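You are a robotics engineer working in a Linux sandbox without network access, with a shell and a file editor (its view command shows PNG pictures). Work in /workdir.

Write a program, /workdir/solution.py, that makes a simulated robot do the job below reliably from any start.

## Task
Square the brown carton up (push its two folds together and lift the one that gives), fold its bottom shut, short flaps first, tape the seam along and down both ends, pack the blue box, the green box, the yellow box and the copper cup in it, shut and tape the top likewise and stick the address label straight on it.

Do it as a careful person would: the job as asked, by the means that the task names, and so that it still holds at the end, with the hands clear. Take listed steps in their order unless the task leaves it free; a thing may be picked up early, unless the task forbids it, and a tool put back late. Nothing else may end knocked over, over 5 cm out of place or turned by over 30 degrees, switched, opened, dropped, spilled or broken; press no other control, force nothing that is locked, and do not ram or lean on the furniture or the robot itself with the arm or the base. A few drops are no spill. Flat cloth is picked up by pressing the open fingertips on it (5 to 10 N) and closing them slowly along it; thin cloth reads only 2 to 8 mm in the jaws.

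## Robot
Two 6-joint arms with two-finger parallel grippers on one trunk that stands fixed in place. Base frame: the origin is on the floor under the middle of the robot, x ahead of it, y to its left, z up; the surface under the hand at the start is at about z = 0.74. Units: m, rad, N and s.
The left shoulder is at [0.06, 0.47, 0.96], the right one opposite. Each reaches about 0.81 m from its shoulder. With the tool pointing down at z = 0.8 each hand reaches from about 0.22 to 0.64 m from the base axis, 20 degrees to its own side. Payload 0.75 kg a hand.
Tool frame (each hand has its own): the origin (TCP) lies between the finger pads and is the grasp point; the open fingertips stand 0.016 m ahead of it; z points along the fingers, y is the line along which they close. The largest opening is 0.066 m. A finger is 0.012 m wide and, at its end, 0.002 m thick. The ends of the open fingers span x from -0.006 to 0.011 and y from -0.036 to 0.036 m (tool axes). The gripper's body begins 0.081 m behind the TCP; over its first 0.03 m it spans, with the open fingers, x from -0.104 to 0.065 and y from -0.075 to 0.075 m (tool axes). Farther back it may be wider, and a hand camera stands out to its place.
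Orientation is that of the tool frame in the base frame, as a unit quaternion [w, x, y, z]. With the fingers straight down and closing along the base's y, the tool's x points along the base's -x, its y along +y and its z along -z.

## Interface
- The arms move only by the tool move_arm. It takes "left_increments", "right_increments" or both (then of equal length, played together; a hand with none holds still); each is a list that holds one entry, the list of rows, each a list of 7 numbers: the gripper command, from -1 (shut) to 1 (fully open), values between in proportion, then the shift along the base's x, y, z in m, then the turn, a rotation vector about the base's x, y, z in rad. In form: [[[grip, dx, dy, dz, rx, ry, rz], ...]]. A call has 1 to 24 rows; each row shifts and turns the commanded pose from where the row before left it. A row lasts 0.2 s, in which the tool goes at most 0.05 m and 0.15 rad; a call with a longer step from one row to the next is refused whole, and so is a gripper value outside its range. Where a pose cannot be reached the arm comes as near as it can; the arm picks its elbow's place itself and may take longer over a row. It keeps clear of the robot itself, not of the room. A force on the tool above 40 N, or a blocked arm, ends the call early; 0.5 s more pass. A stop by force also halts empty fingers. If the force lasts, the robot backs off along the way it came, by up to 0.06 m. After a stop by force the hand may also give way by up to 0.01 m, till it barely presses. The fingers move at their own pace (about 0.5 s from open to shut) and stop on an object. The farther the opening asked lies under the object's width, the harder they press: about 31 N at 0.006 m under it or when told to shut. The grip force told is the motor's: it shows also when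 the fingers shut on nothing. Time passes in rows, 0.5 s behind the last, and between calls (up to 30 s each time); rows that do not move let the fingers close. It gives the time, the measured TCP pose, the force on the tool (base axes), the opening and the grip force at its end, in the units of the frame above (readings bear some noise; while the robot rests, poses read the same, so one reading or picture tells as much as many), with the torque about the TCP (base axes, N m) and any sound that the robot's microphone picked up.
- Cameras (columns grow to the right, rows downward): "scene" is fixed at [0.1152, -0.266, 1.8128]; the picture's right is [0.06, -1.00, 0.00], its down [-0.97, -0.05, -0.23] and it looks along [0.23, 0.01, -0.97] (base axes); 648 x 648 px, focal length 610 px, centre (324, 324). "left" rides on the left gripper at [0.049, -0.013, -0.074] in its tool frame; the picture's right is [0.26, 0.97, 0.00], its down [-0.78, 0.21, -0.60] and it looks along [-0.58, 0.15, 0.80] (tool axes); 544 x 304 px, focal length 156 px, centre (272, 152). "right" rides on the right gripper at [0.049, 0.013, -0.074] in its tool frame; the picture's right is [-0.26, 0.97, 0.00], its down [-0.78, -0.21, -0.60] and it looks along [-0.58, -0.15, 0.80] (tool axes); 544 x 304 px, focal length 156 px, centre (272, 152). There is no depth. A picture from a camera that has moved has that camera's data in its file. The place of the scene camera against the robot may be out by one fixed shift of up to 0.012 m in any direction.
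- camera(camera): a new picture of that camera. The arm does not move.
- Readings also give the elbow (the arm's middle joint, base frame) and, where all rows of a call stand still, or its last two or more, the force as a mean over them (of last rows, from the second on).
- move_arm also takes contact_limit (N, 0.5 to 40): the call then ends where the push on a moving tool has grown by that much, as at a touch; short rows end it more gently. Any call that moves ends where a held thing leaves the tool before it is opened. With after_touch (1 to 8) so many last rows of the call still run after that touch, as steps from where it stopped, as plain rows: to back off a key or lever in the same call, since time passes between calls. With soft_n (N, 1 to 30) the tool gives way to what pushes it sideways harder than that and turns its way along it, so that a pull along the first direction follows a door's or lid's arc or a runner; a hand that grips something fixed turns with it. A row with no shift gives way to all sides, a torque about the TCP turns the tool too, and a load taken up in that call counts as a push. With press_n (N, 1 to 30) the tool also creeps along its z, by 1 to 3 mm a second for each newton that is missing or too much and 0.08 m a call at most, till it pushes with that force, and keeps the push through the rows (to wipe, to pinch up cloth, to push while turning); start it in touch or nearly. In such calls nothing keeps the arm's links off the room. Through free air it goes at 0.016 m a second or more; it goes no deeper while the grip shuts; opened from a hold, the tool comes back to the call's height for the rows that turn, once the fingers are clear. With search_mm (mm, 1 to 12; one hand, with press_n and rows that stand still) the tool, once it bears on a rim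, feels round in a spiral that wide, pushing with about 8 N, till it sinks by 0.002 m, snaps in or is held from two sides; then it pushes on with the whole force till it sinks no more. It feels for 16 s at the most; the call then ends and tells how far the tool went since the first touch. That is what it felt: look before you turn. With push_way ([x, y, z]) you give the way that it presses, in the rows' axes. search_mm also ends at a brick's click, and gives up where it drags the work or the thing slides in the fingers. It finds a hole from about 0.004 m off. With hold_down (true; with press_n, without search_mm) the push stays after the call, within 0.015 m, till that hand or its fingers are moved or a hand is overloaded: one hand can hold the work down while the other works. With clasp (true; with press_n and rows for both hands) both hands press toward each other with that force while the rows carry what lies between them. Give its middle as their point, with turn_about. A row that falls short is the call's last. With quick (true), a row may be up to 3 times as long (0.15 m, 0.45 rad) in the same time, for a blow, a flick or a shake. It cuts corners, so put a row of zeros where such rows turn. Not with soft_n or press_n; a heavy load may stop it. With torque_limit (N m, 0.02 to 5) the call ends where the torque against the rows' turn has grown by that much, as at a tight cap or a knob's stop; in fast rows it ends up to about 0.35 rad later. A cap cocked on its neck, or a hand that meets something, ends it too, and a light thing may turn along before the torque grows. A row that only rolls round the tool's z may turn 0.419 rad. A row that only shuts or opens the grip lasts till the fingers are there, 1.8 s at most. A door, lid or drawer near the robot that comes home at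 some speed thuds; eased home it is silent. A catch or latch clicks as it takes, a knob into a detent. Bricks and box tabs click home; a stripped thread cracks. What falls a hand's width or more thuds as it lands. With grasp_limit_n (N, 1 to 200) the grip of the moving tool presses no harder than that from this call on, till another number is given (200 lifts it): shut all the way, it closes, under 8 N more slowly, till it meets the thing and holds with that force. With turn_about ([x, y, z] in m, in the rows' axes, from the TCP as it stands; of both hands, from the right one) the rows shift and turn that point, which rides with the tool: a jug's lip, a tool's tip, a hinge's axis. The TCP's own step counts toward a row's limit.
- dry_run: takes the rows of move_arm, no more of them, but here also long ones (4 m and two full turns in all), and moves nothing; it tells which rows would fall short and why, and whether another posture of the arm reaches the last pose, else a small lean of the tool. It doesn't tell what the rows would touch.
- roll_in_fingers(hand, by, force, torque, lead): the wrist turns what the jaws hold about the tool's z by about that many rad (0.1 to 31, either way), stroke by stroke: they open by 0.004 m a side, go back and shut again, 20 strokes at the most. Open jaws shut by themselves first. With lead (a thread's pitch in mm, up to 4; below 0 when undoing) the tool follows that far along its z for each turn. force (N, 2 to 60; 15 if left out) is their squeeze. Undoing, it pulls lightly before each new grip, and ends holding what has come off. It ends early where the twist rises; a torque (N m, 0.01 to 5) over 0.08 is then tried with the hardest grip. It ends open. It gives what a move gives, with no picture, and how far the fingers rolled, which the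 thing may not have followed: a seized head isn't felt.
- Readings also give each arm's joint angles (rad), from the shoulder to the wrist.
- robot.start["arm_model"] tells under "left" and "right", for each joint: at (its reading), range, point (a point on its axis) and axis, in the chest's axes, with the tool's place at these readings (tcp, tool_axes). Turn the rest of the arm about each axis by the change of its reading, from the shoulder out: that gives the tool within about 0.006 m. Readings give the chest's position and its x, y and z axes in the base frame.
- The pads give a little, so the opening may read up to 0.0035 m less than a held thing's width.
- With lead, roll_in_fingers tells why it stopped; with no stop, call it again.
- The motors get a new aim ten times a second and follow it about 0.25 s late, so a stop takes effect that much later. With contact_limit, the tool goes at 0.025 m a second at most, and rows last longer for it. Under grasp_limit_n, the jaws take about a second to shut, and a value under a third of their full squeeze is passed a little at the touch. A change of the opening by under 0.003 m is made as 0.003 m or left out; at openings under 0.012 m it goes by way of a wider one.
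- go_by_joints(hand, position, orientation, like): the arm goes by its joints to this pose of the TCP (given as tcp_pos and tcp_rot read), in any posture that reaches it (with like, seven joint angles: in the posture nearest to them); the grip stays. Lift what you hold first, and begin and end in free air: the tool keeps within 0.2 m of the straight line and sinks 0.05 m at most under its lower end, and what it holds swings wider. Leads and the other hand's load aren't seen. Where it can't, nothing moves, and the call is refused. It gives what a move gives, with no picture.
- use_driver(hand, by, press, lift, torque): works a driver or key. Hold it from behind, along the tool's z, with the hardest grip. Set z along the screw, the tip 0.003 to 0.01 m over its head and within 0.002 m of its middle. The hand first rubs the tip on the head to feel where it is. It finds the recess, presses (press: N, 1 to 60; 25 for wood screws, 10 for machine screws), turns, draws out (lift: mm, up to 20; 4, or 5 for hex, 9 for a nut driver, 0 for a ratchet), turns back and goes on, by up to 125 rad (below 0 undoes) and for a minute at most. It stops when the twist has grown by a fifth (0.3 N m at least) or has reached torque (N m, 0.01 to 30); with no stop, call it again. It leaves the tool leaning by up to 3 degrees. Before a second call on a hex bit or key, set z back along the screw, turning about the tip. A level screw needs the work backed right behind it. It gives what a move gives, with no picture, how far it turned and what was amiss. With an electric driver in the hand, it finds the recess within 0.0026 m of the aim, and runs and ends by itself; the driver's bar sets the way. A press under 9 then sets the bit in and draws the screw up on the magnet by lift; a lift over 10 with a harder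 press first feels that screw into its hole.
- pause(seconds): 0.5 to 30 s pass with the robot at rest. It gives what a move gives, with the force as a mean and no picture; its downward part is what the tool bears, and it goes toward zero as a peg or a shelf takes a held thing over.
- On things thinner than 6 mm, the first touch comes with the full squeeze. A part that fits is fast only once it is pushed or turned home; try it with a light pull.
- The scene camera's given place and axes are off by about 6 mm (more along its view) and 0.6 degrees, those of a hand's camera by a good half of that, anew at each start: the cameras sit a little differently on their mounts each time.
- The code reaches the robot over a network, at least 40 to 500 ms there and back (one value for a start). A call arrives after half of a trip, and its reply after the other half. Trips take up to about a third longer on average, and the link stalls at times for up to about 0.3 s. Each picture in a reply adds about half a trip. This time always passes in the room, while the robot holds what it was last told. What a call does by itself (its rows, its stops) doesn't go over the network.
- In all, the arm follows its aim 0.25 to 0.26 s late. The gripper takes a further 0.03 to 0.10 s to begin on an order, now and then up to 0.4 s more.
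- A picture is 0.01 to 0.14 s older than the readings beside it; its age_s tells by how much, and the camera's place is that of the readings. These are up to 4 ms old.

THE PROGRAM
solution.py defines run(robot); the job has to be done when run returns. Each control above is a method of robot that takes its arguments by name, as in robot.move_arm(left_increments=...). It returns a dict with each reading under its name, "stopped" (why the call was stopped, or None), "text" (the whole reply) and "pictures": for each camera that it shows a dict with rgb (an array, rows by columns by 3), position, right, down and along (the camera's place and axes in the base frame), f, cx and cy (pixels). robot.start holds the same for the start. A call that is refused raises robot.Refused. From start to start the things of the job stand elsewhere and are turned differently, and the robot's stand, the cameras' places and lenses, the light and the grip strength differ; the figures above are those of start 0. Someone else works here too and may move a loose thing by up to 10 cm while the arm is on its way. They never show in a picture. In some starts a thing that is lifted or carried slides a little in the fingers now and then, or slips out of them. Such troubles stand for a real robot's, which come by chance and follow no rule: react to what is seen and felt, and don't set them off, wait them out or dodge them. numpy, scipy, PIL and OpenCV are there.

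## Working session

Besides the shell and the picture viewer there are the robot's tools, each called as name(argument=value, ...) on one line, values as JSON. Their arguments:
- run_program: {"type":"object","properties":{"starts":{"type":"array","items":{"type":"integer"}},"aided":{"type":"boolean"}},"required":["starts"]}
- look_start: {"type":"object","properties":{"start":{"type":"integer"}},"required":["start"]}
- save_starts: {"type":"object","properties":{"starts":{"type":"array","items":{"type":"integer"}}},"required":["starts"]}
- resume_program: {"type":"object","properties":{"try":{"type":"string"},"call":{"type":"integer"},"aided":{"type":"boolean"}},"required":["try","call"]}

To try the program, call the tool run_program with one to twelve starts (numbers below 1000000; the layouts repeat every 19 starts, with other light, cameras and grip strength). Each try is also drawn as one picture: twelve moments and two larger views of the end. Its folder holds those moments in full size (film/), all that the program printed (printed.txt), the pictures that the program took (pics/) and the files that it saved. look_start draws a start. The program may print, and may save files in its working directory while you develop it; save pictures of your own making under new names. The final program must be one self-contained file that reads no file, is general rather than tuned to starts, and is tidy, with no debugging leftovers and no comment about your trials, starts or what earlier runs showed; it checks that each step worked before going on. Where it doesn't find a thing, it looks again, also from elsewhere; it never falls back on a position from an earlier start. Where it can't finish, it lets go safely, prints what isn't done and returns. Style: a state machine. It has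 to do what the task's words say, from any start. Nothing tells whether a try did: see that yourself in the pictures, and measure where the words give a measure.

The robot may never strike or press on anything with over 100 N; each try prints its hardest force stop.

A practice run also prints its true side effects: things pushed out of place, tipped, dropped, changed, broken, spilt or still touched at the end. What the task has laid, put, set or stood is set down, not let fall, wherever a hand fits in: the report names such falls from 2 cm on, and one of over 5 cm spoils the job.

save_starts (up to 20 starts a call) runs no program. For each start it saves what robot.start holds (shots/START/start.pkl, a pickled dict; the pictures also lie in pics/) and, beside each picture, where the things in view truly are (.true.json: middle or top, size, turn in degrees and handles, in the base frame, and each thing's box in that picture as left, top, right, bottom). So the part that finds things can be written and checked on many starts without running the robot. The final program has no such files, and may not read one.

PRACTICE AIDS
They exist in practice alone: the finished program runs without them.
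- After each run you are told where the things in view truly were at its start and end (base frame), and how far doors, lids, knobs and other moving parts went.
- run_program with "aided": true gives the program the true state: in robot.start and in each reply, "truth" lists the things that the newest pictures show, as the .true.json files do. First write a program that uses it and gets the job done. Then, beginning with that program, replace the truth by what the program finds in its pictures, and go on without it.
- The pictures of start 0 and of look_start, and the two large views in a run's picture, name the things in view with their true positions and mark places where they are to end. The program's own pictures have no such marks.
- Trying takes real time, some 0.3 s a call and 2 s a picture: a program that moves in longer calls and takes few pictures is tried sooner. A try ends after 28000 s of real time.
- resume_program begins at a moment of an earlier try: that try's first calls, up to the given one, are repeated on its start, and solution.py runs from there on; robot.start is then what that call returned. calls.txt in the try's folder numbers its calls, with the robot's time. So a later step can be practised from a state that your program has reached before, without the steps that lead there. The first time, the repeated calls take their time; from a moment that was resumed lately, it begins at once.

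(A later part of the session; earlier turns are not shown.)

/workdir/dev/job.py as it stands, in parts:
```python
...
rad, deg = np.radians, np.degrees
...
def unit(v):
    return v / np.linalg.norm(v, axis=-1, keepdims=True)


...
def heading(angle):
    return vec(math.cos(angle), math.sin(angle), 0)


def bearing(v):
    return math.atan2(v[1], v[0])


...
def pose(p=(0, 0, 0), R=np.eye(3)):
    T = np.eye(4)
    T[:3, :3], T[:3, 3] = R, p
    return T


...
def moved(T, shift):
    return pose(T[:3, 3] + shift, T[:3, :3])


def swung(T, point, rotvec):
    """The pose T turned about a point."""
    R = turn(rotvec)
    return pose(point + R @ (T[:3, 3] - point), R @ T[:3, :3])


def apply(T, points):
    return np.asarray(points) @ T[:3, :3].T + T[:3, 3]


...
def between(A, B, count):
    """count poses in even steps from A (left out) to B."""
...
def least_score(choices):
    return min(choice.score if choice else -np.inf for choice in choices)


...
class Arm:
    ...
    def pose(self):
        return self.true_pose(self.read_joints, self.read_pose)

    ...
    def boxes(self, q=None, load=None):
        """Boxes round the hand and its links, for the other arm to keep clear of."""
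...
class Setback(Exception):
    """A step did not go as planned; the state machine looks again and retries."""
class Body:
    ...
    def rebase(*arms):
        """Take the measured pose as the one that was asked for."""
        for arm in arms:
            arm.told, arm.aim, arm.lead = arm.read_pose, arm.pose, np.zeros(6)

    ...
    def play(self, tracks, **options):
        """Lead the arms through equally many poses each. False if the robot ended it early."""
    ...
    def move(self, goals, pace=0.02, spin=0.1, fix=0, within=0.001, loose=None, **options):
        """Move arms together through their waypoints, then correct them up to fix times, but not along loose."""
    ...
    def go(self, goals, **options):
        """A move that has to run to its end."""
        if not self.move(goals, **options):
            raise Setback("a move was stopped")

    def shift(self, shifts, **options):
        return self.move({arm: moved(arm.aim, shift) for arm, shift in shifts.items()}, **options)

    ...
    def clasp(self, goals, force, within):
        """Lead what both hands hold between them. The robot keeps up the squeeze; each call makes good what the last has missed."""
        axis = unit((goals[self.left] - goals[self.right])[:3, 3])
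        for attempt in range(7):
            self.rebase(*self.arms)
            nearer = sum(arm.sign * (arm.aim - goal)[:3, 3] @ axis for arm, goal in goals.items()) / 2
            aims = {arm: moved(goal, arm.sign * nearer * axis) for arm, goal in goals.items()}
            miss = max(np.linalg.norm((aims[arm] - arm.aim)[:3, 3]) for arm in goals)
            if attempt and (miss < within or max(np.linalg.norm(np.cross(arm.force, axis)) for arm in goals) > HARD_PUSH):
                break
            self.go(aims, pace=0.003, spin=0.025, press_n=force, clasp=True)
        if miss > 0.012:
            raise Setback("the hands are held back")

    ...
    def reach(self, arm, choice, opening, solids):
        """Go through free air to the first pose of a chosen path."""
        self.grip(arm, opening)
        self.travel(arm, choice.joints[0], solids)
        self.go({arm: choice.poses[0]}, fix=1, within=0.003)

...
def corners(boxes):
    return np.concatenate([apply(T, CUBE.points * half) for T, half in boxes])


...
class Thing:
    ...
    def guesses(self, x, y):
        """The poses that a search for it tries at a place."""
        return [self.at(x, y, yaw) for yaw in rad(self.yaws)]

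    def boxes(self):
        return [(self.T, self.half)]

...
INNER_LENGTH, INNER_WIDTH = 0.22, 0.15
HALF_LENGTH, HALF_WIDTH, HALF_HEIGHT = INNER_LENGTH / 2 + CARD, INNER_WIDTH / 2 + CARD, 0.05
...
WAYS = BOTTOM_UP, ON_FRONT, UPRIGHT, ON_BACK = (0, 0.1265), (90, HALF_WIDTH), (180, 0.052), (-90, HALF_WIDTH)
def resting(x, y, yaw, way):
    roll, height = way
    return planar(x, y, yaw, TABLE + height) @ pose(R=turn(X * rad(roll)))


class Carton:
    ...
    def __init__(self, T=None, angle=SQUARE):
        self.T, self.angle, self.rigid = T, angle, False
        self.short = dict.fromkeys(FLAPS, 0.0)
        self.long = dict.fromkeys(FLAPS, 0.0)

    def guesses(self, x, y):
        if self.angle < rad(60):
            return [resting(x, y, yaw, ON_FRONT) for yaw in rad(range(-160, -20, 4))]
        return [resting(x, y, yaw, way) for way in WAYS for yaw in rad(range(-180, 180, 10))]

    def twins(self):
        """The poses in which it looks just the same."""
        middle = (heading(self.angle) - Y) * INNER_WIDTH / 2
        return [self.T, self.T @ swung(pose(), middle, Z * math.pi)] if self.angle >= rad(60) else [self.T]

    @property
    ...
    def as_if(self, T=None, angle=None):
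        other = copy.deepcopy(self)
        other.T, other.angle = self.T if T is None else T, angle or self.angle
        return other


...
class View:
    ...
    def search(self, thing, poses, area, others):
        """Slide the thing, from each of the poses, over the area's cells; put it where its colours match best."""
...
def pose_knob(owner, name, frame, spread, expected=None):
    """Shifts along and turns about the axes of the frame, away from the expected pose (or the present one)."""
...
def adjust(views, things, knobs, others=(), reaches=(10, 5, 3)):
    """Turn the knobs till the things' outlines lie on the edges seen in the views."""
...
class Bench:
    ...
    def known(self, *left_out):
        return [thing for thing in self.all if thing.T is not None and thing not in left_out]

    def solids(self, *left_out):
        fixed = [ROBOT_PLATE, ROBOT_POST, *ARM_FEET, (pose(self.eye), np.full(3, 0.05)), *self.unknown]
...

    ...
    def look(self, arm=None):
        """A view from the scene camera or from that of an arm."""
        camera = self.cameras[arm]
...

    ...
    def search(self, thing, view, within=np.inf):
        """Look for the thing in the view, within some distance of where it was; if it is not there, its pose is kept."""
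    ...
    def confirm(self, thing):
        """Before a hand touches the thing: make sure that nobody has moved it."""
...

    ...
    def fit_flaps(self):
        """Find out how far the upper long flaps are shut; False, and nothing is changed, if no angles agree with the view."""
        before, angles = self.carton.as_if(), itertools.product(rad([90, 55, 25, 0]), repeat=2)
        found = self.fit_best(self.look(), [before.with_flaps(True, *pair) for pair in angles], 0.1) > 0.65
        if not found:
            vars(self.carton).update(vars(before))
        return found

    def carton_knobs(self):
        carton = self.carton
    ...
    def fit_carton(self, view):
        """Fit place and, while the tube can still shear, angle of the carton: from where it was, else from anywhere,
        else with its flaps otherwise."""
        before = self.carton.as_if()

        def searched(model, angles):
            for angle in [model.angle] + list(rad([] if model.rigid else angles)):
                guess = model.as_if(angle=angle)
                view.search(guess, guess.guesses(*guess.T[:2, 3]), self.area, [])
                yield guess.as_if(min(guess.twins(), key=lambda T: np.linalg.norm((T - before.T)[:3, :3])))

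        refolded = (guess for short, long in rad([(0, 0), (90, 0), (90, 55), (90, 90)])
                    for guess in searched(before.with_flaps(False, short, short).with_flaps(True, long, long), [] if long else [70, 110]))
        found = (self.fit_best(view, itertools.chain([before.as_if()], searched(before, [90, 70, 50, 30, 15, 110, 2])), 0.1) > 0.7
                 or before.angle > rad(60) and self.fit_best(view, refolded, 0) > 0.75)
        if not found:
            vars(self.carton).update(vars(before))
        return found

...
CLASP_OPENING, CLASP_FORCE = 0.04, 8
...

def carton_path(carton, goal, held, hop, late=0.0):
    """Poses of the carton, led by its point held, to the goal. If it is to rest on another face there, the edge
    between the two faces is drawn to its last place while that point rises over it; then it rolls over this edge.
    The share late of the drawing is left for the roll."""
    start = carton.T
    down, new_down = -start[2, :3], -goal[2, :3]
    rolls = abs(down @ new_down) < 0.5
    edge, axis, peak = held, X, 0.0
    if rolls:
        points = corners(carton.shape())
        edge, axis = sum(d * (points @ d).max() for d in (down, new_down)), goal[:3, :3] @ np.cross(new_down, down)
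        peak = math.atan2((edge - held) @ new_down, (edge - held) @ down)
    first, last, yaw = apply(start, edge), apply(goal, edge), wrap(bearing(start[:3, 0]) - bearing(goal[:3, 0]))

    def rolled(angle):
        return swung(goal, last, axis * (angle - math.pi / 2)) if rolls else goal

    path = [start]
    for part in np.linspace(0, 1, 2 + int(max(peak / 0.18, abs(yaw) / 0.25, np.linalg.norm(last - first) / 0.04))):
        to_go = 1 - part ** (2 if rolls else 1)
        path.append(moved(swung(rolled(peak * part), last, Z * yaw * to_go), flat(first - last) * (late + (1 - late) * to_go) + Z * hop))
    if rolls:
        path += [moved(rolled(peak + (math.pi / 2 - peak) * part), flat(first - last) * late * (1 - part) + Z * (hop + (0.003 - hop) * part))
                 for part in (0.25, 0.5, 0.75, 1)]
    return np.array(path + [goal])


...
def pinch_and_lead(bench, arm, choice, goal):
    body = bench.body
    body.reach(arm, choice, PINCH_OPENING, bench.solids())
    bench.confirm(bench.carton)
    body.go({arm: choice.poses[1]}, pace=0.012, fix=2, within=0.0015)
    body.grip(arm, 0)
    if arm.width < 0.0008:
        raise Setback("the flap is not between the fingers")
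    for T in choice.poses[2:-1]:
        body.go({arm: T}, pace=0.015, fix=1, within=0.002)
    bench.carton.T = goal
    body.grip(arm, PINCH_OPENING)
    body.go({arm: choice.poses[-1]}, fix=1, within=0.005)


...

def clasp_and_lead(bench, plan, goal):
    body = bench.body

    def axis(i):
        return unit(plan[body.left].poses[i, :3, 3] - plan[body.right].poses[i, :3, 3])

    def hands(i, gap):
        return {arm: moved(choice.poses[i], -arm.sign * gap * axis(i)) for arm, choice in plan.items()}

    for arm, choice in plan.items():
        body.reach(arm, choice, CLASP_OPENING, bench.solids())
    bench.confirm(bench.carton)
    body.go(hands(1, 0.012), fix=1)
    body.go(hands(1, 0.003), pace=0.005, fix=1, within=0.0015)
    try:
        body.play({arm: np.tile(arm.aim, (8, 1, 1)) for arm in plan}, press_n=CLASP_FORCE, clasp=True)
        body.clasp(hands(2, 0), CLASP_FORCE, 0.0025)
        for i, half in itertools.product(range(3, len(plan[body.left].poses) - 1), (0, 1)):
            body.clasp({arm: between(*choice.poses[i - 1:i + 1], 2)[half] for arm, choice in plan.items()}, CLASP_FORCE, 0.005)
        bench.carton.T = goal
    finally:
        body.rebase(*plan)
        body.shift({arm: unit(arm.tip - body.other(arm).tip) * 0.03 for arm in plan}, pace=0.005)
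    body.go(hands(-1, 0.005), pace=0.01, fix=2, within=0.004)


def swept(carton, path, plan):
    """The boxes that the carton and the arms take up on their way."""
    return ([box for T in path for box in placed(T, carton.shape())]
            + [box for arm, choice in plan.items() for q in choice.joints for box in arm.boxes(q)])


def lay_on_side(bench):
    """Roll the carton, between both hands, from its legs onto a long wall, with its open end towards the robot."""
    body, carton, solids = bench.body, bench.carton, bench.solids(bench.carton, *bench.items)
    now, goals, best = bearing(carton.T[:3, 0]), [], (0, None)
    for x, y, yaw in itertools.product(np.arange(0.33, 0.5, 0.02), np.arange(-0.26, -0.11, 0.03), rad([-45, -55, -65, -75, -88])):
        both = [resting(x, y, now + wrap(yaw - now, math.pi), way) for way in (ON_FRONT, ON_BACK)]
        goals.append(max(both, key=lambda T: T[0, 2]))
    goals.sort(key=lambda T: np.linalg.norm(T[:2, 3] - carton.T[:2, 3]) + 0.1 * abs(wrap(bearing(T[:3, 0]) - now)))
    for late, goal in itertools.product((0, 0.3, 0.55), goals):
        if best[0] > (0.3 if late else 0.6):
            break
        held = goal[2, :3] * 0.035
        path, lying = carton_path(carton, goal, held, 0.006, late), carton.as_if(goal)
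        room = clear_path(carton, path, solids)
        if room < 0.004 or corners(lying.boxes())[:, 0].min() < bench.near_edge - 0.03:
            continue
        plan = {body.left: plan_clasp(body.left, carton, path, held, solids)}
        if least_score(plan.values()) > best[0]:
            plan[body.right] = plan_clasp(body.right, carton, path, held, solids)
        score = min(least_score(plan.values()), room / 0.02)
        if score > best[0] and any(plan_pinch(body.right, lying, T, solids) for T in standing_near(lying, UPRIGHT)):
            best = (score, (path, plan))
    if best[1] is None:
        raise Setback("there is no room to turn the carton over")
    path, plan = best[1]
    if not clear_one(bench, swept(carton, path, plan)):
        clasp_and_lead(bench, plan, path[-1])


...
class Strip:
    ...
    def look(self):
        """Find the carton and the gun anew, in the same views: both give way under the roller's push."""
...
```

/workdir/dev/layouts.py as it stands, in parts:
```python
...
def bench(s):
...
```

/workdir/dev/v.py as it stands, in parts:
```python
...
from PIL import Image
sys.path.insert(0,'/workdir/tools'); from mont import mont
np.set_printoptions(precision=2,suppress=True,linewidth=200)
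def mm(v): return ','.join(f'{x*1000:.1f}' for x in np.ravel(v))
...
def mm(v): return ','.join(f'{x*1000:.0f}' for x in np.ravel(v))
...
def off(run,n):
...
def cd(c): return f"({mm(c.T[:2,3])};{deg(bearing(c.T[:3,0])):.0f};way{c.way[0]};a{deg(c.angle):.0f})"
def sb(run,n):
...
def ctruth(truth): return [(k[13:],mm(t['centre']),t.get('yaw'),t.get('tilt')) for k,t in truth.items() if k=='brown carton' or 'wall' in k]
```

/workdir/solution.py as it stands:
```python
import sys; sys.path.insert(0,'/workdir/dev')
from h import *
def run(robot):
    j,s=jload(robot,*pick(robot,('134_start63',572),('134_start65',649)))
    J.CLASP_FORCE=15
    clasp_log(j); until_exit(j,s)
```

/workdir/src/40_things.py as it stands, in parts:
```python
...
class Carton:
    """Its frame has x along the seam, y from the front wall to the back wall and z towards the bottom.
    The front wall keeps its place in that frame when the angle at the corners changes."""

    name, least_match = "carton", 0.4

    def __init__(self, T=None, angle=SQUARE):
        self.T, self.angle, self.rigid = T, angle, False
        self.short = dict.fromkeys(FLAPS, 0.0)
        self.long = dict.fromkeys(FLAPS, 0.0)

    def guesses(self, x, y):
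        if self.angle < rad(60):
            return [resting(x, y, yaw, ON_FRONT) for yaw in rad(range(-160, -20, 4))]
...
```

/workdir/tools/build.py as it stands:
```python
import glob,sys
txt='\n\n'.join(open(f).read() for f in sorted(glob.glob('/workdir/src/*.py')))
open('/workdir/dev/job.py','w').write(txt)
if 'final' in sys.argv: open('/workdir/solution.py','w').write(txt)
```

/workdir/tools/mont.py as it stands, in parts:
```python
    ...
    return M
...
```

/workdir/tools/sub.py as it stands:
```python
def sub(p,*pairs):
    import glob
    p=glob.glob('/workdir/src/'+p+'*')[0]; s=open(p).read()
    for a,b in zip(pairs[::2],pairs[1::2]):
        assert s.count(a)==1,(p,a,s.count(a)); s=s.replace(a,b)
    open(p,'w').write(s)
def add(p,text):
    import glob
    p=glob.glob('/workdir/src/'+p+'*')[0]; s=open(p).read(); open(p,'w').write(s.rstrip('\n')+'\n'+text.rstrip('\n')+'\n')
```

```bash
cd /workdir && cat > /tmp/h2.py <<'EOF'
from v import *
for run,n in (('134_start64',948),('134_start64',964),('134_start73',712),('134_start73',740),('134_start61',889),('134_start65',718)):
    try: j,_,truth,views=sb(run,n)
    except Exception as e: print(run,n,'none'); continue
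    print(run,n,'model',cd(j.bench.carton),'truth',ctruth(truth))
EOF
tools/py /tmp/h2.py; grep -h "SETB" runs/134_start6[15]/log.txt | cut -c1-150; python3 tools/mont.py view/a.png 2 0.8 runs/134_start64/p_sb948.png runs/134_start64/p_sb964.png runs/134_start73/p_sb712.png runs/134_start73/p_sb740.png
```

```text
134_start64 948 model (362,-221;-35;way0;a89) truth [('', '304,-225,900', -46.0, 106), ('left wall', '281,-94,879', None, None), ('back wall', '412,-125,858', None, None), ('right wall', '435,-256,879', None, None)]
134_start64 964 model (312,-222;-46;way0;a89) truth [('', '257,-271,866', -46.0, 90), ('left wall', '235,-139,866', None, None), ('right wall', '392,-299,866', None, None), ('back wall', '369,-166,866', None, None)]
134_start73 712 model (375,-224;-42;way0;a88) truth [('back wall', '431,-167,866', None, None), ('right wall', '543,-176,819', None, None), ('left wall', '402,-2,819', None, None), ('', '470,-88,896', -51.0, 179)]
134_start73 740 model (413,-136;-56;way90;a88) truth [('', '454,-102,895', -46.0, 180), ('right wall', '533,-185,819', None, None), ('left wall', '379,-23,818', None, None), ('back wall', '457,-106,742', None, None)]
134_start61 889 none
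134_start65 718 none
  SETBACK 210 a move was stopped ['square', 'g', 'raise_walls', 'go']
  SETBACK 891 a move was stopped ['pack', 'bring', 'lay_on_side', 'g', 'clasp_and_lead', 'go']
  SETBACK 907 the carton is not to be seen ['pack', 'refresh', 'refresh']
  SETBACK 911 the carton is not to be seen ['pack', 'refresh', 'refresh']
  SETBACK 170 the yellow box is not between the fingers ['square', 'store_one', '<genexpr>', 'transfer', 'g', 'take', 'check_hold']
  SETBACK 189 the yellow box is not where it was ['square', 'store_one', '<genexpr>', 'transfer', 'g', 'take', 'look_closely']
  SETBACK 740 the carton is not to be seen ['pack', 'refresh', 'refresh']
  SETBACK 744 the carton is not to be seen ['pack', 'refresh', 'refresh']
```

View /workdir/view/a.png

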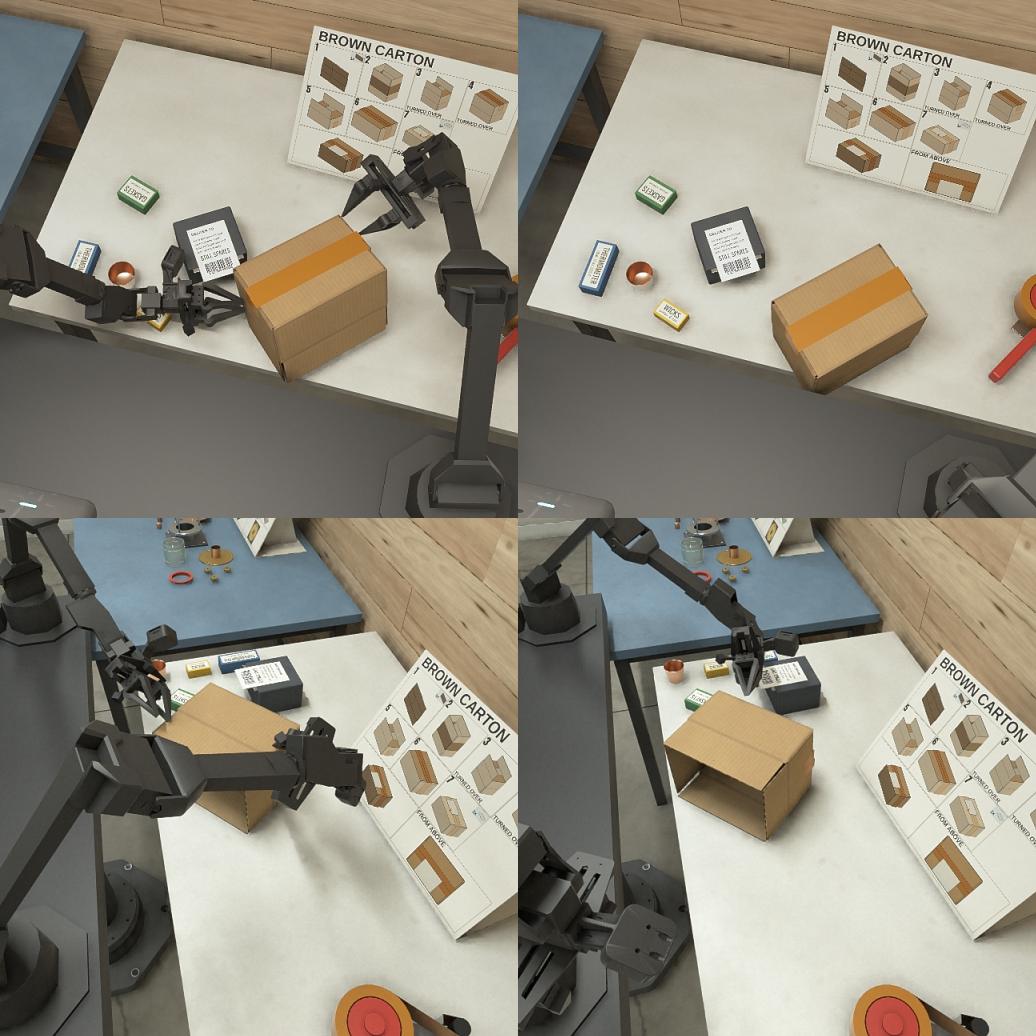

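```bash
cd /workdir && grep -n "twins\|WAYS\|guesses" src/*.py | cut -c1-140 && python3 - <<'EOF'
import sys; sys.path.insert(0,'/workdir/tools')
from sub import *
sub('40','''        self.T, self.angle, self.rigid = T, angle, False
''','''        self.T, self.angle, self.rigid = T, angle, False
        self.last_move = ()
''','''        return [resting(x, y, yaw, way) for way in WAYS for yaw in rad(range(-180, 180, 10))]

    def twins(self):
        """The poses in which it looks just the same."""
        middle = (heading(self.angle) - Y) * INNER_WIDTH / 2
        return [self.T, self.T @ swung(pose(), middle, Z * math.pi)] if self.angle >= rad(60) else [self.T]
''','''        return [resting(x, y, bearing(self.T[:3, 0]) + spin, self.way) for spin in rad(range(-80, 91, 10))]
''')
sub('50','''        """Fit place and, while the tube can still shear, angle of the carton: from where it was, else from anywhere,
        else with its flaps otherwise."""''','''        """Fit place and, while the tube can still shear, angle of the carton: from where it was, else from anywhere,
        else with its flaps otherwise. It rests on the face that it was on before or after its last move."""''',
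'''            for angle in [model.angle] + list(rad([] if model.rigid else angles)):
                guess = model.as_if(angle=angle)
                view.search(guess, guess.guesses(*guess.T[:2, 3]), self.area, [])
                yield guess.as_if(min(guess.twins(), key=lambda T: np.linalg.norm((T - before.T)[:3, :3])))
''','''            for angle, T in itertools.product([model.angle, *rad([] if model.rigid else angles)], model.last_move or [model.T]):
                guess = model.as_if(T, angle)
                view.search(guess, guess.guesses(*T[:2, 3]), self.area, [])
                yield guess
''','''        if not found:
            vars(self.carton).update(vars(before))
        return found

    def find_table''','''        if found:
            self.carton.last_move = ()
        else:
            vars(self.carton).update(vars(before))
        return found

    def seen_near(self, T):
        """The pose in which the carton is seen while it is being rolled through T."""
        carton = self.carton.as_if(T)
        adjust([self.look()], [carton], [pose_knob(carton, "T", T, (0.01, 0.02, 0.02, 0.3, 0.03, 0.1))], self.known(self.carton), (20, 12, 6, 3))
        return carton.T

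    def find_table''')
sub('30','''            aims = {arm: moved(goal, arm.sign * nearer * axis)''','''            if nearer > 0.009:
                raise Setback("there is nothing between the hands")
            aims = {arm: moved(goal, arm.sign * nearer * axis)''')
s=open('/workdir/src/60_turning.py').read()
a=s.index("def clasp_and_lead"); b=s.index("def swept")
s=s[:a]+'''def clasp_and_lead(bench, plan, path):
    body, carton = bench.body, bench.carton

    def hands(i, gap):
        axis = unit((plan[body.left].poses[i] - plan[body.right].poses[i])[:3, 3])
        return {arm: moved(choice.poses[i], -arm.sign * gap * axis) for arm, choice in plan.items()}

    for arm, choice in plan.items():
        body.reach(arm, choice, CLASP_OPENING, bench.solids())
    bench.confirm(carton)
    body.go(hands(1, 0.012), fix=1)
    body.go(hands(1, 0.003), pace=0.005, fix=1, within=0.0015)
    carton.last_move = (path[0], path[-1])
    try:
        body.play({arm: np.tile(arm.aim, (8, 1, 1)) for arm in plan}, press_n=CLASP_FORCE, clasp=True)
        body.clasp(hands(2, 0), CLASP_FORCE, 0.0025)
        for i, T in enumerate(path[2:], 3):
            for half in (0, 1):
                body.clasp({arm: between(*choice.poses[i - 1:i + 1], 2)[half] for arm, choice in plan.items()}, CLASP_FORCE, 0.005)
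            if rad(15) < tilt_of(T) < rad(60) and tilt_of(bench.seen_near(T)) < tilt_of(T) - rad(12):
                raise Setback("the carton has slipped between the hands")
        carton.T = path[-1]
    finally:
        body.rebase(*plan)
        apart = body.left.tip - body.right.tip
        body.shift({arm: arm.sign * (apart / 2 - unit(apart) * (HALF_LENGTH + 0.04)) for arm in plan}, pace=0.005)
    body.go(hands(-1, 0.005), pace=0.01, fix=2, within=0.004)


'''+s[b:]
open('/workdir/src/60_turning.py','w').write(s)
sub('60','clasp_and_lead(bench, plan, path[-1])','clasp_and_lead(bench, plan, path)',
'''        raise Setback("the flap is not between the fingers")
''','''        raise Setback("the flap is not between the fingers")
    bench.carton.last_move = (bench.carton.T, goal)
''','''        if room < 0.004 or corners(lying.boxes())[:, 0].min() < bench.near_edge - 0.03:
''','''        could_fall_back_off = min(T[0, 3] for T in path if tilt_of(T) < rad(36)) < bench.near_edge + 0.095
        if room < 0.004 or could_fall_back_off or corners(lying.boxes())[:, 0].min() < bench.near_edge - 0.03:
''','''def carton_path(''','''def tilt_of(T):
    return math.acos(np.clip(T[2, 2], -1, 1))


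def carton_path(''')
EOF
python3 tools/build.py; cat > /tmp/h1.py <<'EOF'
from v import *
import job as J, time
for run,n,lying in (('134_start61',907,0),('134_start63',628,0),('134_start64',964,0),('134_start73',740,1)):
    j,_,truth,views=sb(run,n)
    w=j.bench; view=[v[0] for v in views if v[0].camera.arm is None][-1]; c=w.carton
    A=resting(.375,-.22,rad(-42),BOTTOM_UP); B=max([resting(.39,-.17,rad(-65),k) for k in (ON_FRONT,ON_BACK)],key=lambda T:T[0,2])
    for T in (A,B):
        c.T=T; c.last_move=(A,B); print(run,w.fit_carton(view),cd(c))
EOF
tools/py /tmp/h1.py
cat > /tmp/h3.py <<'EOF'
from v import *
import job as J, time, re, sys
def cl(bench,plan,path): print('  goal',mm(path[-1][:2,3]),'%.0f'%deg(bearing(path[-1][:3,0])),'score %.2f'%least_score(plan.values()),'minx',mm([min(T[0,3] for T in path if tilt_of(T)<rad(36))-bench.near_edge]))
J.clasp_and_lead=cl; J.clear_one=lambda *a:False
for s in sys.argv[1:]:
    n=[l.split()[0] for l in open(f'runs/134_start{s}/log.txt') if re.match(r'\d+ pack',l)][0]
    j=off(f'134_start{s}',n); j.bench.carton.last_move=(); t=time.time(); print(s,cd(j.bench.carton),'edge',mm([j.bench.near_edge]),end='')
    try: J.lay_on_side(j.bench)
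    except Setback as e: print(e)
EOF
for s in 58 61 63 64 65 68 73; do tools/py /tmp/h3.py $s & done; wait
```

```text
src/40_things.py:49:    def guesses(self, x, y):
src/40_things.py:148:WAYS = BOTTOM_UP, ON_FRONT, UPRIGHT, ON_BACK = (0, 0.1265), (90, HALF_WIDTH), (180, 0.052), (-90, HALF_WIDTH)
src/40_things.py:167:    def guesses(self, x, y):
src/40_things.py:170:        return [resting(x, y, yaw, way) for way in WAYS for yaw in rad(range(-180, 180, 10))]
src/40_things.py:172:    def twins(self):
src/40_things.py:189:        return min(WAYS, key=lambda way: abs(wrap(rad(way[0]) - roll)))
src/50_bench.py:69:            match = view.search(thing, thing.guesses(*thing.T[:2, 3]), area, fixed)
src/50_bench.py:115:    def fit_best(self, view, guesses, favour):
src/50_bench.py:118:        for guess in guesses:
src/50_bench.py:150:                view.search(guess, guess.guesses(*guess.T[:2, 3]), self.area, [])
src/50_bench.py:151:                yield guess.as_if(min(guess.twins(), key=lambda T: np.linalg.norm((T - before.T)[:3, :3])))
src/65_taping.py:83:def watch_gun(bench, guesses=(), view=None):
src/65_taping.py:89:    for guess in list(guesses) or [bench.gun.hold]:
134_start61 True (397,-162;-63;way0;a88)
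134_start61 True (397,-162;-63;way0;a88)
134_start63 True (374,-174;-64;way0;a87)
134_start63 True (375,-174;-65;way0;a87)
134_start64 True (313,-221;-46;way0;a89)
134_start64 True (312,-222;-46;way0;a89)
134_start73 True (474,-92;-56;way-90;a88)
134_start73 True (474,-92;-56;way-90;a88)
63 (359,-182;-41;way0;a87) edge 192  goal 430,-140 -65 score 0.42 minx 161
58 (356,-224;-39;way0;a88) edge 236  goal 430,-110 -55 score 0.32 minx 120
65 (366,-212;-36;way0;a87) edge 188  goal 430,-170 -55 score 0.33 minx 173
61 (373,-214;-39;way0;a88) edge 184  goal 430,-140 -65 score 0.35 minx 174
64 (362,-221;-35;way0;a89) edge 232  goal 390,-140 -45 score 0.30 minx 130
68 (368,-206;-35;way0;a87) edge 204  goal 390,-200 -65 score 0.31 minx 151
73 (375,-224;-42;way0;a88) edge 280there is no room to turn the carton over
```

```bash
cd /workdir && python3 - <<'EOF'
import sys; sys.path.insert(0,'/workdir/tools')
from sub import *
sub('60','''        could_fall_back_off = min(T[0, 3] for T in path if tilt_of(T) < rad(36)) < bench.near_edge + 0.095
        if room < 0.004 or could_fall_back_off or corners(lying.boxes())[:, 0].min() < bench.near_edge - 0.03:
''','''        fallen_back = min(apply(T, -Z * BOTTOM_UP[1])[0] for T in path if tilt_of(T) < rad(36))
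        if room < 0.004 or fallen_back < bench.near_edge + 0.03 or corners(lying.boxes())[:, 0].min() < bench.near_edge - 0.03:
''')
EOF
python3 tools/build.py; for s in 58 61 63 64 65 68 73; do tools/py /tmp/h3.py $s & done; wait; cat src/58_squaring.py
```

```text
63 (359,-182;-41;way0;a87) edge 192  goal 430,-140 -65 score 0.42 minx 161
58 (356,-224;-39;way0;a88) edge 236  goal 430,-110 -55 score 0.32 minx 120
61 (373,-214;-39;way0;a88) edge 184  goal 430,-140 -65 score 0.35 minx 174
64 (362,-221;-35;way0;a89) edge 232  goal 390,-140 -45 score 0.30 minx 130
65 (366,-212;-36;way0;a87) edge 188  goal 430,-170 -55 score 0.33 minx 173
68 (368,-206;-35;way0;a87) edge 204  goal 390,-200 -65 score 0.31 minx 151
73 (375,-224;-42;way0;a88) edge 280  goal 430,-200 -45 score 0.22 minx 95
# ---------------------------------------------------------------- squaring

# Angles of the walls: they gape enough for a finger; the fold has been cracked; the fence must go; they stay square after.
GAPING, CRACKED, FENCE_UNTIL, OVERBENT = 11, 54, 85, 135
LIFT_ANGLES = (2, 6, 10, 14, 18, 24, 32, 42, 54, 66, 76, 85, 95, 105, 115, 125, 135)
FENCE_GAP = 0.005
# While the walls rise the hands take the carton to the right by the shift, so that it has room to lean over to the left.
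SHIFT_FROM = 42
Squaring = namedtuple("Squaring", "place frame shift fence lifter")


def table_frame(carton):
    """For the carton on its front wall: the frame on the table under the left fold, with x towards the right fold."""
    return planar(*apply(carton.T, X * -INNER_LENGTH / 2)[:2], bearing(carton.T[:3, 0]))


def angles_between(low, high):
    return [angle for angle in LIFT_ANGLES if low < angle <= high]


def shifted(T, shift, angle):
    return moved(T, shift * np.interp(angle, (SHIFT_FROM, FENCE_UNTIL), (0, 1)))


def lifter_pose(frame, angle, flip, overdrive=0.0, astride=True):
    """The open right hand at the right fold, at an angle (degrees) of the walls. It is either astride the fold,
    with one finger beside the wall and the other just over the top, or has a fingertip in the crease."""
    tilt, below = (22, 0.015) if astride else (15, 0.0005)
    R = leaning(-X, rad(tilt)) @ turn(Z * flip * math.pi / 2)
    fold = vec(INNER_LENGTH + INNER_WIDTH * math.cos(rad(angle)), 0, CARD + INNER_WIDTH * math.sin(rad(angle)))
    outwards = np.interp(angle, (2, 90), (0, CARD)) - below * math.tan(rad(min(tilt, 90 - angle)))
    tip = fold + vec(outwards - overdrive, 0, -below)
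    return frame @ tips_at(tip + R[:, 1] * np.sign(R[2, 1]) * FULL_OPENING / 2, R)


def plan_fence(arm, carton, frame, shift, solids):
    """How the shut left hand stands on the table as a stop for the left fold: first with the edge of its fingertips
    as high as the crease, so that a push opens the fold, then leaning back out of the wall's way."""
    paths, costs = [], []
    risen = Solids(carton.as_if(angle=rad(FENCE_UNTIL)).boxes())
    for skew, tilt in itertools.product(rad([0, -15, 15, -30, 30, -45, 45]), rad([45, 52, 58])):
        first, last = (frame @ tips_at(X * -FENCE_GAP + Z * 0.01 * math.sin(lean) - R @ X * -0.0055, R)
                       for lean in (tilt if deg(carton.angle) > GAPING else rad(20), tilt) for R in [leaning(heading(skew), lean)])
        if arm.hand_gap(last, risen, 0) > 0.008:
            paths.append([moved(first, Z * 0.05), first, last, moved(last, shift), moved(last, shift - frame[:3, 0] * 0.025),
                          moved(last, shift + Z * 0.06 - last[:3, 2] * 0.015 - frame[:3, 0] * 0.05)])
            costs.append(0.4 * abs(skew) + 0.3 * tilt)
    return arm.choose(paths, np.array(costs), solids, 0)


def plan_lifter(arm, carton, frame, shift, solids):
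    start, paths = deg(carton.angle), []
    for flip in (1, -1):
        behind = lifter_pose(frame, start, flip, -0.01, start > GAPING)
        paths.append([moved(behind, Z * 0.06), behind]
                     + [shifted(lifter_pose(frame, angle, flip), shift, angle) for angle in angles_between(max(start, GAPING), OVERBENT)])
    return arm.choose(paths, 0, solids, FULL_OPENING)


def plan_squaring(body, carton, solids, least):
    """How the hands raise the walls, with no fence if these stand high enough; None if no plan scores the least."""
    needs_fence = carton.angle < rad(62)
    shifts = [flat(carton.T[:3, 0]) * far for far in ((0, 0.02, 0.04, 0.06, 0.08) if carton.angle < rad(SHIFT_FROM) else [0])]
    gaps = [min(solids.gap(carton.as_if(moved(carton.T, shift), rad(OVERBENT)).boxes()), 0.017) for shift in shifts]
    shift = shifts[np.argmax(np.round(gaps, 3))]
    for aside in (0, -0.035) if max(gaps) > 0.011 + 0.02 * min(least, 0) else ():
        frame = table_frame(carton) @ pose(Y * aside)
        lifter = plan_lifter(body.right, carton, frame, shift, solids)
        fence = plan_fence(body.left, carton, frame, shift, solids) if lifter and needs_fence else None
        if lifter and lifter.score > least + 0.25 and (not needs_fence or fence and fence.score > least - 3 * abs(aside)):
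            return Squaring(carton.T, frame, shift, fence, lifter)
    return None


def squaring_place(bench, solids):
    """The plan for the nearest pose of the carton in which it can be squared with ease, or else at all; or None."""
    body, carton = bench.body, bench.carton
    places = [resting(x, y, yaw, ON_FRONT) for x, y, yaw in itertools.product(
        np.arange(max(0.325, bench.near_edge + 0.09), 0.5, 0.015), np.arange(-0.26, 0.02, 0.01), rad(np.arange(-110, -69, 5)))]
    here = corners(carton.boxes())
    places.sort(key=lambda T: np.abs(apply(T @ np.linalg.inv(carton.T), here) - here).mean())
    places = [T for T in places if solids.gap(carton.as_if(T).boxes()) > 0.004]
    for least, margin, step in (0.2, 0.012, 3), (0.1, 0.005, 1), (-0.1, 0.005, 1):
        def plan_at(T):
            return plan_squaring(body, carton.as_if(T, FLAT), solids, least)

        plan = plan_squaring(body, carton, solids, least - 0.1) or next((
            plan_at(T) for T in places[::step] if all(plan_at(moved(T, Y * off)) for off in (0, margin, -margin))
            and clear_path(carton, slide_path(carton, T), solids) > margin / 3), None)
        if plan:
            return plan
    return None


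def squaring_room(bench, plan):
    """The boxes that the carton, on its way and when it rises, and the left arm take up."""
    carton = bench.carton
    return ([box for T in slide_path(carton, plan.place) for box in carton.as_if(T).boxes()]
            + carton.as_if(moved(plan.place, plan.shift), rad(OVERBENT)).boxes()
            + [box for q in (plan.fence.joints[1:4] if plan.fence else []) for box in bench.body.left.boxes(q)])


def crack_open(bench, frame, flip, fence):
    """Push the folds together with a fingertip in the crease, lift it and let it sink back; the tube then gapes.
    Any higher, the crease would close on the fingertip."""
    body, arm, start, along = bench.body, bench.body.right, deg(bench.carton.angle), frame[:3, 0]
    for overdrive in (-0.013, -0.006, 0.002):
        body.go({arm: lifter_pose(frame, start, flip, overdrive, False)}, pace=0.003, fix=2, within=0.0007, loose=along)
    for angle in [start] + angles_between(start, CRACKED):
        overdrive = np.interp(angle, (2, 16, 24, 42), (0.01, 0.014, 0.012, 0.004))
        body.go({arm: lifter_pose(frame, angle, flip, overdrive, False)}, pace=0.008, fix=1, within=0.002, loose=along)
    body.go({body.left: moved(fence.poses[2], Z * -0.005)}, spin=0.06)
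    for angle, overdrive in (42, 0), (30, -0.003), (20, -0.008), (18, -0.025):
        body.go({arm: lifter_pose(frame, angle, flip, overdrive, False)}, pace=0.01, fix=1, within=0.003)
    bench.carton.angle = rad(16)
    bench.glance()
    if deg(bench.carton.angle) < GAPING:
        raise Setback("the folds do not give")


def raise_walls(bench, plan):
    """Push the folds together, lift the right one and bend the walls past square for a while."""
    body, carton = bench.body, bench.carton
    left, right = body.arms
    _, frame, shift, fence, lifter = plan
    along, flip = frame[:3, 0], (1, -1)[lifter.index]
    if fence:
        body.reach(left, fence, 0, bench.solids())
        body.go({left: moved(fence.poses[1], Z * 0.004)}, pace=0.01, fix=2)
        body.go({left: moved(fence.poses[1], Z * -0.003)}, pace=0.003, fix=1, loose=Z)
    body.reach(right, lifter, FULL_OPENING, bench.solids())
    bench.confirm(carton)
    body.go({right: moved(lifter.poses[1], Z * 0.004)}, pace=0.01, fix=2)
    if fence:
        frame, carton.T = moved(frame, -along * FENCE_GAP), moved(carton.T, -along * FENCE_GAP)
    if deg(carton.angle) <= GAPING:
        crack_open(bench, frame, flip, fence)
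    start = deg(carton.angle)
    body.go({right: lifter_pose(frame, start, flip, -0.012)}, pace=0.01, fix=2, within=0.002)
    for angle in [start] + angles_between(start, FENCE_UNTIL):
        # The hand sinks till its upper finger is on the top, which keeps the carton from tipping over the fence.
        overdrive, sunk = (np.interp(angle, (24, 50), span) for span in ((0.01, 0.004), (0, 0.009)))
        lifted = shifted(lifter_pose(frame, angle, flip, overdrive) @ pose(Z * sunk), shift, angle)
        if angle > SHIFT_FROM and shift.any():
            body.go({right: lifted, left: shifted(fence.poses[2], shift, angle)}, pace=0.008)
            body.go({left: left.aim}, fix=1, within=0.002, loose=Z)
        body.go({right: lifted}, pace=0.008, fix=1, within=0.002, loose=along)
    frame, carton.T, carton.angle = moved(frame, shift), moved(carton.T, shift), max(carton.angle, rad(FENCE_UNTIL))
    body.press(right, -Z, 14, wait=10, hold_down=True)
    if fence:
        body.go({left: list(fence.poses[4:])}, pace=0.01)
        bench.park(left)
    body.press(right, -Z, 12, wait=4, hold_down=True)
    if right.tip[2] < apply(lifter_pose(frame, deg(carton.angle), flip), FINGERTIP)[2] - 0.019:
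        raise Setback("the carton has slipped from under the hand")
    arc = angles_between(deg(carton.angle), OVERBENT)
    body.press(right, -Z, 10, [lifter_pose(frame, angle, flip, 0.004) for angle in arc], wait=1, pace=0.004, hold_down=True)
    body.call("pause", seconds=20)
    for angle in arc[-2::-1] + [FENCE_UNTIL]:
        body.go({right: lifter_pose(frame, angle, flip, -0.004)}, pace=0.012, fix=1, within=0.003)
    body.go({right: [moved(right.aim, along * 0.02 + Z * height) for height in (0.006, 0.065)]}, fix=1, within=0.005)
```

```bash
cd /workdir && python3 - <<'EOF'
import sys; sys.path.insert(0,'/workdir/tools')
from sub import *
sub('40','''        self.last_move = ()
''','','''    name, least_match = "carton", 0.4
''','''    name, least_match, last_move = "carton", 0.4, ()
''')
EOF
cat src/70_packing.py; sed -n 1,118p src/55_items.py; grep -n "def make_items" -A8 src/40_things.py; sed -n 85,107p dev/h.py; sed -n 213,217p dev/h.py
```

```text
# ---------------------------------------------------------------- packing

FLOOR = TABLE + 0.0068
# The hand fits into the carton only leaning, and with its fingertips no lower than this over the floor.
PACKING_TILT, PACKING_HEIGHT, PACKING_ACROSS = rad(23), 0.037, 0.038
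# Beside the carton there has to be room in which the right arm can take an item.
PACKING_LEFTMOST = -0.165
# Places along the carton: where an item goes down, how far it sweeps the one before it aside, and where it stays.
SLOTS = {"green box": (-0.03, -0.034, -0.034), "yellow box": (0.034, -0.04, 0.034),
         "blue box": (-0.018, 0.04, 0.036), "copper cup": (-0.022, -0.022, -0.022)}


def packing_grips(item):
    """Tool poses in the item's frame. A box is held by one end, so that the other can reach down to the floor."""
    point, pitch = vec(0, 0, item.half[2] - 0.009), 0.0
    if not item.round:
        point = vec(item.half[0] * 0.62, 0, item.half[2] - 0.012)
        along, up = point[[0, 2]] + item.half[[0, 2]]
        pitch = math.asin(PACKING_HEIGHT / math.hypot(along, up)) - math.atan2(up, along)
    return np.array([planar(0, 0, azimuth, 0) @ tips_at(point, leaning(X, PACKING_TILT - pitch)) for azimuth in azimuths(item)])


def packing_frame(carton):
    """Frame on the carton's floor with x along the seam and y away from the right arm."""
    yaw = wrap(bearing(carton.T[:3, 0]) + rad(30), math.pi) - rad(30)
    return planar(*carton.T[:2, 3], yaw, FLOOR)


def plan_packing(arm, item, carton, solids):
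    """How the item, held in a packing grip, is lowered into the carton, makes room there and comes to its place."""
    frame, (enter, sweep, rest) = packing_frame(carton), SLOTS[item.name]

    def tool(along, height):
        skew = np.clip(abs(along) - 0.022, 0, 0.018) * np.sign(along) * rad(16) / 0.018
        point = vec(along, PACKING_ACROSS - 0.25 * max(height - 0.06, 0), PACKING_HEIGHT + height)
        return frame @ tips_at(point, leaning(heading(math.pi / 2 - skew), PACKING_TILT))

    path = [tool(enter / 3, 0.165), tool(enter / 3, 0.045), tool(enter, 0.038), tool(enter, 0.009),
            tool(sweep, 0.009), tool(rest, 0.007), tool(rest, 0), tool(rest / 2, 0.045), tool(0, 0.165)]
    return arm.choose([path], 0, solids, ways=(False,))


def packing_grip(arm, item, T, solids):
    """The grip in which the arm can take the item at the pose T to pack it, or None."""
    grips = packing_grips(item)
    choice = arm.choose(descents(T @ grips), 0, solids, open_for(item), ways=(False,))
    return grips[choice.index] if choice and choice.score > 0.5 else None


def is_packed(bench, view, item):
    """Whether the item is seen in the carton, or was put there and is not seen elsewhere."""
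    frame = packing_frame(bench.carton)
    if not bench.locate(item, view):
        floor = view.project(apply(frame, np.stack(np.mgrid[-0.1:0.1:CELL, -0.065:0.065:CELL, 0.02:0.021], -1)[:, :, 0]))
        hue = sample(view.hsv[..., 0], floor)
        if (sample(view.mask(item.tint), floor) * (np.abs(hue - np.median(hue)) > 7)).sum() > 15:
            return True
    return (np.abs(apply(np.linalg.inv(frame), item.T[:3, 3])[:2]) < (HALF_LENGTH, HALF_WIDTH)).all()


def pack(bench, item):
    """Take one step towards having the item in the carton."""
    body, arm, carton, solids = bench.body, bench.body.right, bench.carton, bench.solids(item)
    grip = packing_grip(arm, item, item.T, solids)
    if grip is None:
        handy = (T for T in free_places(bench, item, vec(0.34, -0.03, 0))
                 if all(packing_grip(arm, item, moved(T, Y * shift), solids) is not None for shift in (0.012, -0.005)))
        if not transfer(bench, item, handy):
            make_room(bench, item, [(planar(0.34, -0.03, 0), vec(0.08, 0.06, 0.05))])
        return
    choice = plan_packing(arm, item, carton, bench.solids(carton, item))
    take(bench, arm, item, grip, False)
    body.travel(arm, choice.joints[0], solids, gently=True)
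    body.go({arm: choice.poses[0]}, fix=2, within=0.002)
    for T in choice.poses[1:6]:
        body.go({arm: T}, pace=0.008, fix=2, within=0.0015)
    set_down(body, arm, item, choice.poses[6])
    item.T = choice.poses[6] @ np.linalg.inv(grip)
    for T in choice.poses[7:]:
        body.go({arm: T}, pace=0.012, fix=1, within=0.002)
# ---------------------------------------------------------------- picking and placing

# Items that are in the way go to the left; from one arm to the other they go by way of the middle.
STORE, HANDOVER = vec(0.34, 0.27, 0), vec(0.36, 0.04, 0)
ITEM_SPACING = 0.036
WORK_AREA = (planar(0.45, -0.25, 0), vec(0.3, 0.25, 0.05))


def azimuths(item):
    return rad(np.arange(0, 360, 20)) if item.round else (0, math.pi)


def any_grips(item):
    """Tool poses in the item's frame that take it by its middle, and their costs."""
    grips, costs = [], []
    askew = rad([(0, 0)] if item.round else [(0, 0), (10, 0), (-10, 0), (0, 15), (0, -15), (0, 25), (0, -25)])
    for azimuth, tilt, (roll, skew), flip in itertools.product(azimuths(item), rad([0, 15, 30, 45, 55]), askew, (0, math.pi)):
        if 2 * item.half[1] / math.cos(skew) + 0.012 * abs(skew) > FULL_OPENING - 0.01:
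            continue
        way = heading(azimuth)
        height = max(item.half[2] - 0.02, 0.008 + 0.007 * math.sin(tilt) + 0.03 * abs(roll) - item.half[2])
        grip = tips_at(way * 0.008 * math.sin(tilt) + Z * height, turn(way * roll) @ leaning(way, tilt) @ turn(Z * flip))
        grips.append(planar(0, 0, skew, 0) @ grip)
        costs.append(0.3 * tilt + 2 * abs(roll) + 1.2 * abs(skew))
    return np.array(grips), np.array(costs)


def as_held(item, grip):
    """A box that is taken askew turns square between the closing fingers."""
    return grip if item.round else planar(0, 0, -wrap(bearing(grip[:3, 1]) - SQUARE, math.pi), 0) @ grip


def open_for(item):
    return min(2 * item.half[1] + 0.024, FULL_OPENING)


def descents(down):
    """For each tool pose, the path that comes down to it."""
    above = down.copy()
    above[:, :3, 3] += Z * 0.05 - down[:, :3, 2] * 0.02
    return np.stack([above, down], 1)


def load_balls(item, grip):
    """The item as balls in the frame of the tool that holds it."""
    radius = np.linalg.norm(item.half[1:])
    centres = np.linspace(-1, 1, 3)[:, None] * X * max(item.half[0] - radius / 2, 0)
    return np.column_stack([apply(np.linalg.inv(grip), centres), np.full(3, radius)])


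def check_hold(arm, item):
    if abs(arm.width - 2 * item.half[1]) > 0.008:
        raise Setback(f"the {item.name} is not between the fingers")


def take(bench, arm, item, grip, way):
    """Go over the item, look at it once more, grip it and lift it."""
    body, solids = bench.body, bench.solids(item)
    bench.park(body.other(arm))
    choice = arm.choose(descents(item.T @ grip[None]), 0, solids, open_for(item), (way,))
    if choice is None:
        raise Setback(f"the {item.name} is out of reach")
    body.reach(arm, choice, open_for(item), solids + item.boxes())
    bench.look_closely(arm, item)
    down = item.T @ grip
    body.go({arm: moved(down, Z * 0.026 - down[:3, 2] * 0.005)}, fix=2, within=0.0015)
    body.go({arm: down}, pace=0.01, fix=2, within=0.0015)
    body.grip(arm, 0)
    check_hold(arm, item)
    arm.held = item, as_held(item, grip)
    arm.load = load_balls(*arm.held)
    body.go({arm: moved(down, Z * 0.06)}, pace=0.015, fix=1, within=0.005)
    check_hold(arm, item)


def set_down(body, arm, item, down):
    """Lower the held item to the tool pose down and open the fingers."""
    check_hold(arm, item)
    body.move({arm: moved(down, Z * 0.006)}, pace=0.01, fix=2, within=0.0015)
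    body.move({arm: down}, pace=0.003, fix=1, within=0.0015)
    arm.load, arm.held = NO_LOAD, None
    body.grip(arm, min(2 * item.half[1] + 0.012, FULL_OPENING))


def free_places(bench, item, near, zone=()):
    """Poses for the item with room all round it, the nearest to a point first."""
    solids = bench.solids(item) + zone
    spots = bench.spots[solids.distance(bench.spots + Z * 0.01) > item.half[1] + ITEM_SPACING]
    for x, y, _ in sorted(spots, key=lambda spot: np.linalg.norm(flat(spot - near))):
        for yaw in rad([0, 60, 120, 30, 90, 150] if not item.round else [0, 90]):
            T = item.at(x, y, yaw)
            if solids.gap([(T, item.half)]) > ITEM_SPACING:
                yield T
                yield T @ pose(R=turn(Z * math.pi))


def plan_transfer(bench, item, goals):
    """The arm, the grip and the way down with which the item gets to the first of the goals that it can."""
    solids, (grips, costs) = bench.solids(item), any_grips(item)
    worth = {(arm, way): arm.rate(descents(item.T @ grips), solids, open_for(item), (way,))[0] - costs
             for way in (False, True) for arm in bench.body.arms}
    held = np.array([as_held(item, grip) for grip in grips])
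    for goal in itertools.islice(goals, 400 * any(np.isfinite(scores).any() for scores in worth.values())):
        for (arm, way), scores in worth.items():
            able = np.flatnonzero(np.isfinite(scores) & (scores > scores.max() - 0.3))
            choice = len(able) and arm.choose(descents(goal @ held[able]), scores.max() - scores[able], solids, open_for(item), (way,))
            if choice and choice.score > 0.5:
                return arm, grips[able[choice.index]], choice
    return None


def deliver(bench, arm, choice):
    body, (item, grip) = bench.body, arm.held
    body.travel(arm, choice.joints[0], bench.solids(item), gently=True)
    item.T = choice.poses[1] @ np.linalg.inv(grip)
    set_down(body, arm, item, choice.poses[1])
    body.go({arm: choice.poses[0]}, fix=1, within=0.005)

65:def make_items():
66-    return [Thing("green box", (0.07, 0.052, 0.028), GREEN), Thing("yellow box", (0.06, 0.036, 0.024), YELLOW),
67-            Thing("blue box", (0.105, 0.042, 0.032), BLUE), Thing("copper cup", (0.052, 0.052, 0.042), COPPER, round_=True)]
68-
69-
70-LABEL_HALF = vec(0.057, 0.038, 0.0002)
71-
72-
73-class Feeder(Thing):
def drive(j,state,until,limit=14,setbacks=3,pics=False):
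    w=j.bench; ref=Bench.refresh
    def refresh(s,*a,**k):
        try: v=ref(s,*a,**k)
        finally: log('   ',j.body.robot.n,'seen',status(j))
        if pics: overlay(w,v,str(j.body.robot.n))
        return v
    Bench.refresh=refresh; lk=Bench.look; last=[]
    def look(s,*a,**k):
        v=lk(s,*a,**k); last[:]=last[-1:]+[(v,{t.name:t.T for t in s.all},copy.deepcopy(vars(s.carton)))]; return v
    Bench.look=look
    for k in range(limit):
        n=j.body.robot.n; jsave(j,n,state)
        if state in until or not state: break
        log(n,state); t0=time.process_time()
        try: state=getattr(j,state)()
        except Setback as e:
            log('  SETBACK',j.body.robot.n,e,[f.name for f in traceback.extract_tb(e.__traceback__)][1:]); jsave(j,f'sb{j.body.robot.n}',last); last and overlay(w,last[-1][0],f'sv{j.body.robot.n}',scale=1); shot(j.body,f'sb{j.body.robot.n}'); setbacks-=1
            if setbacks<=0: break
            try: state=j.recover(state)
            except Setback as e: log('  recover failed',e)
        except Exception: log(traceback.format_exc()[-900:]); break
    n=j.body.robot.n; jsave(j,n,state); log(n,'END',state,terr(w)); Bench.refresh=ref; Bench.look=lk
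def full(robot,run=None,n=None,until=('done',),setbacks=6,limit=120):
    t=time.time(); acts_log(); strip_log(); tab_log()
    j,s=jload(robot,run,n) if run else (Job(Spy(robot)),'survey')
    drive(j,s,until,limit,setbacks); shot(j.body,'end'); things(j.body); log('real %.0f s'%(time.time()-t))
```

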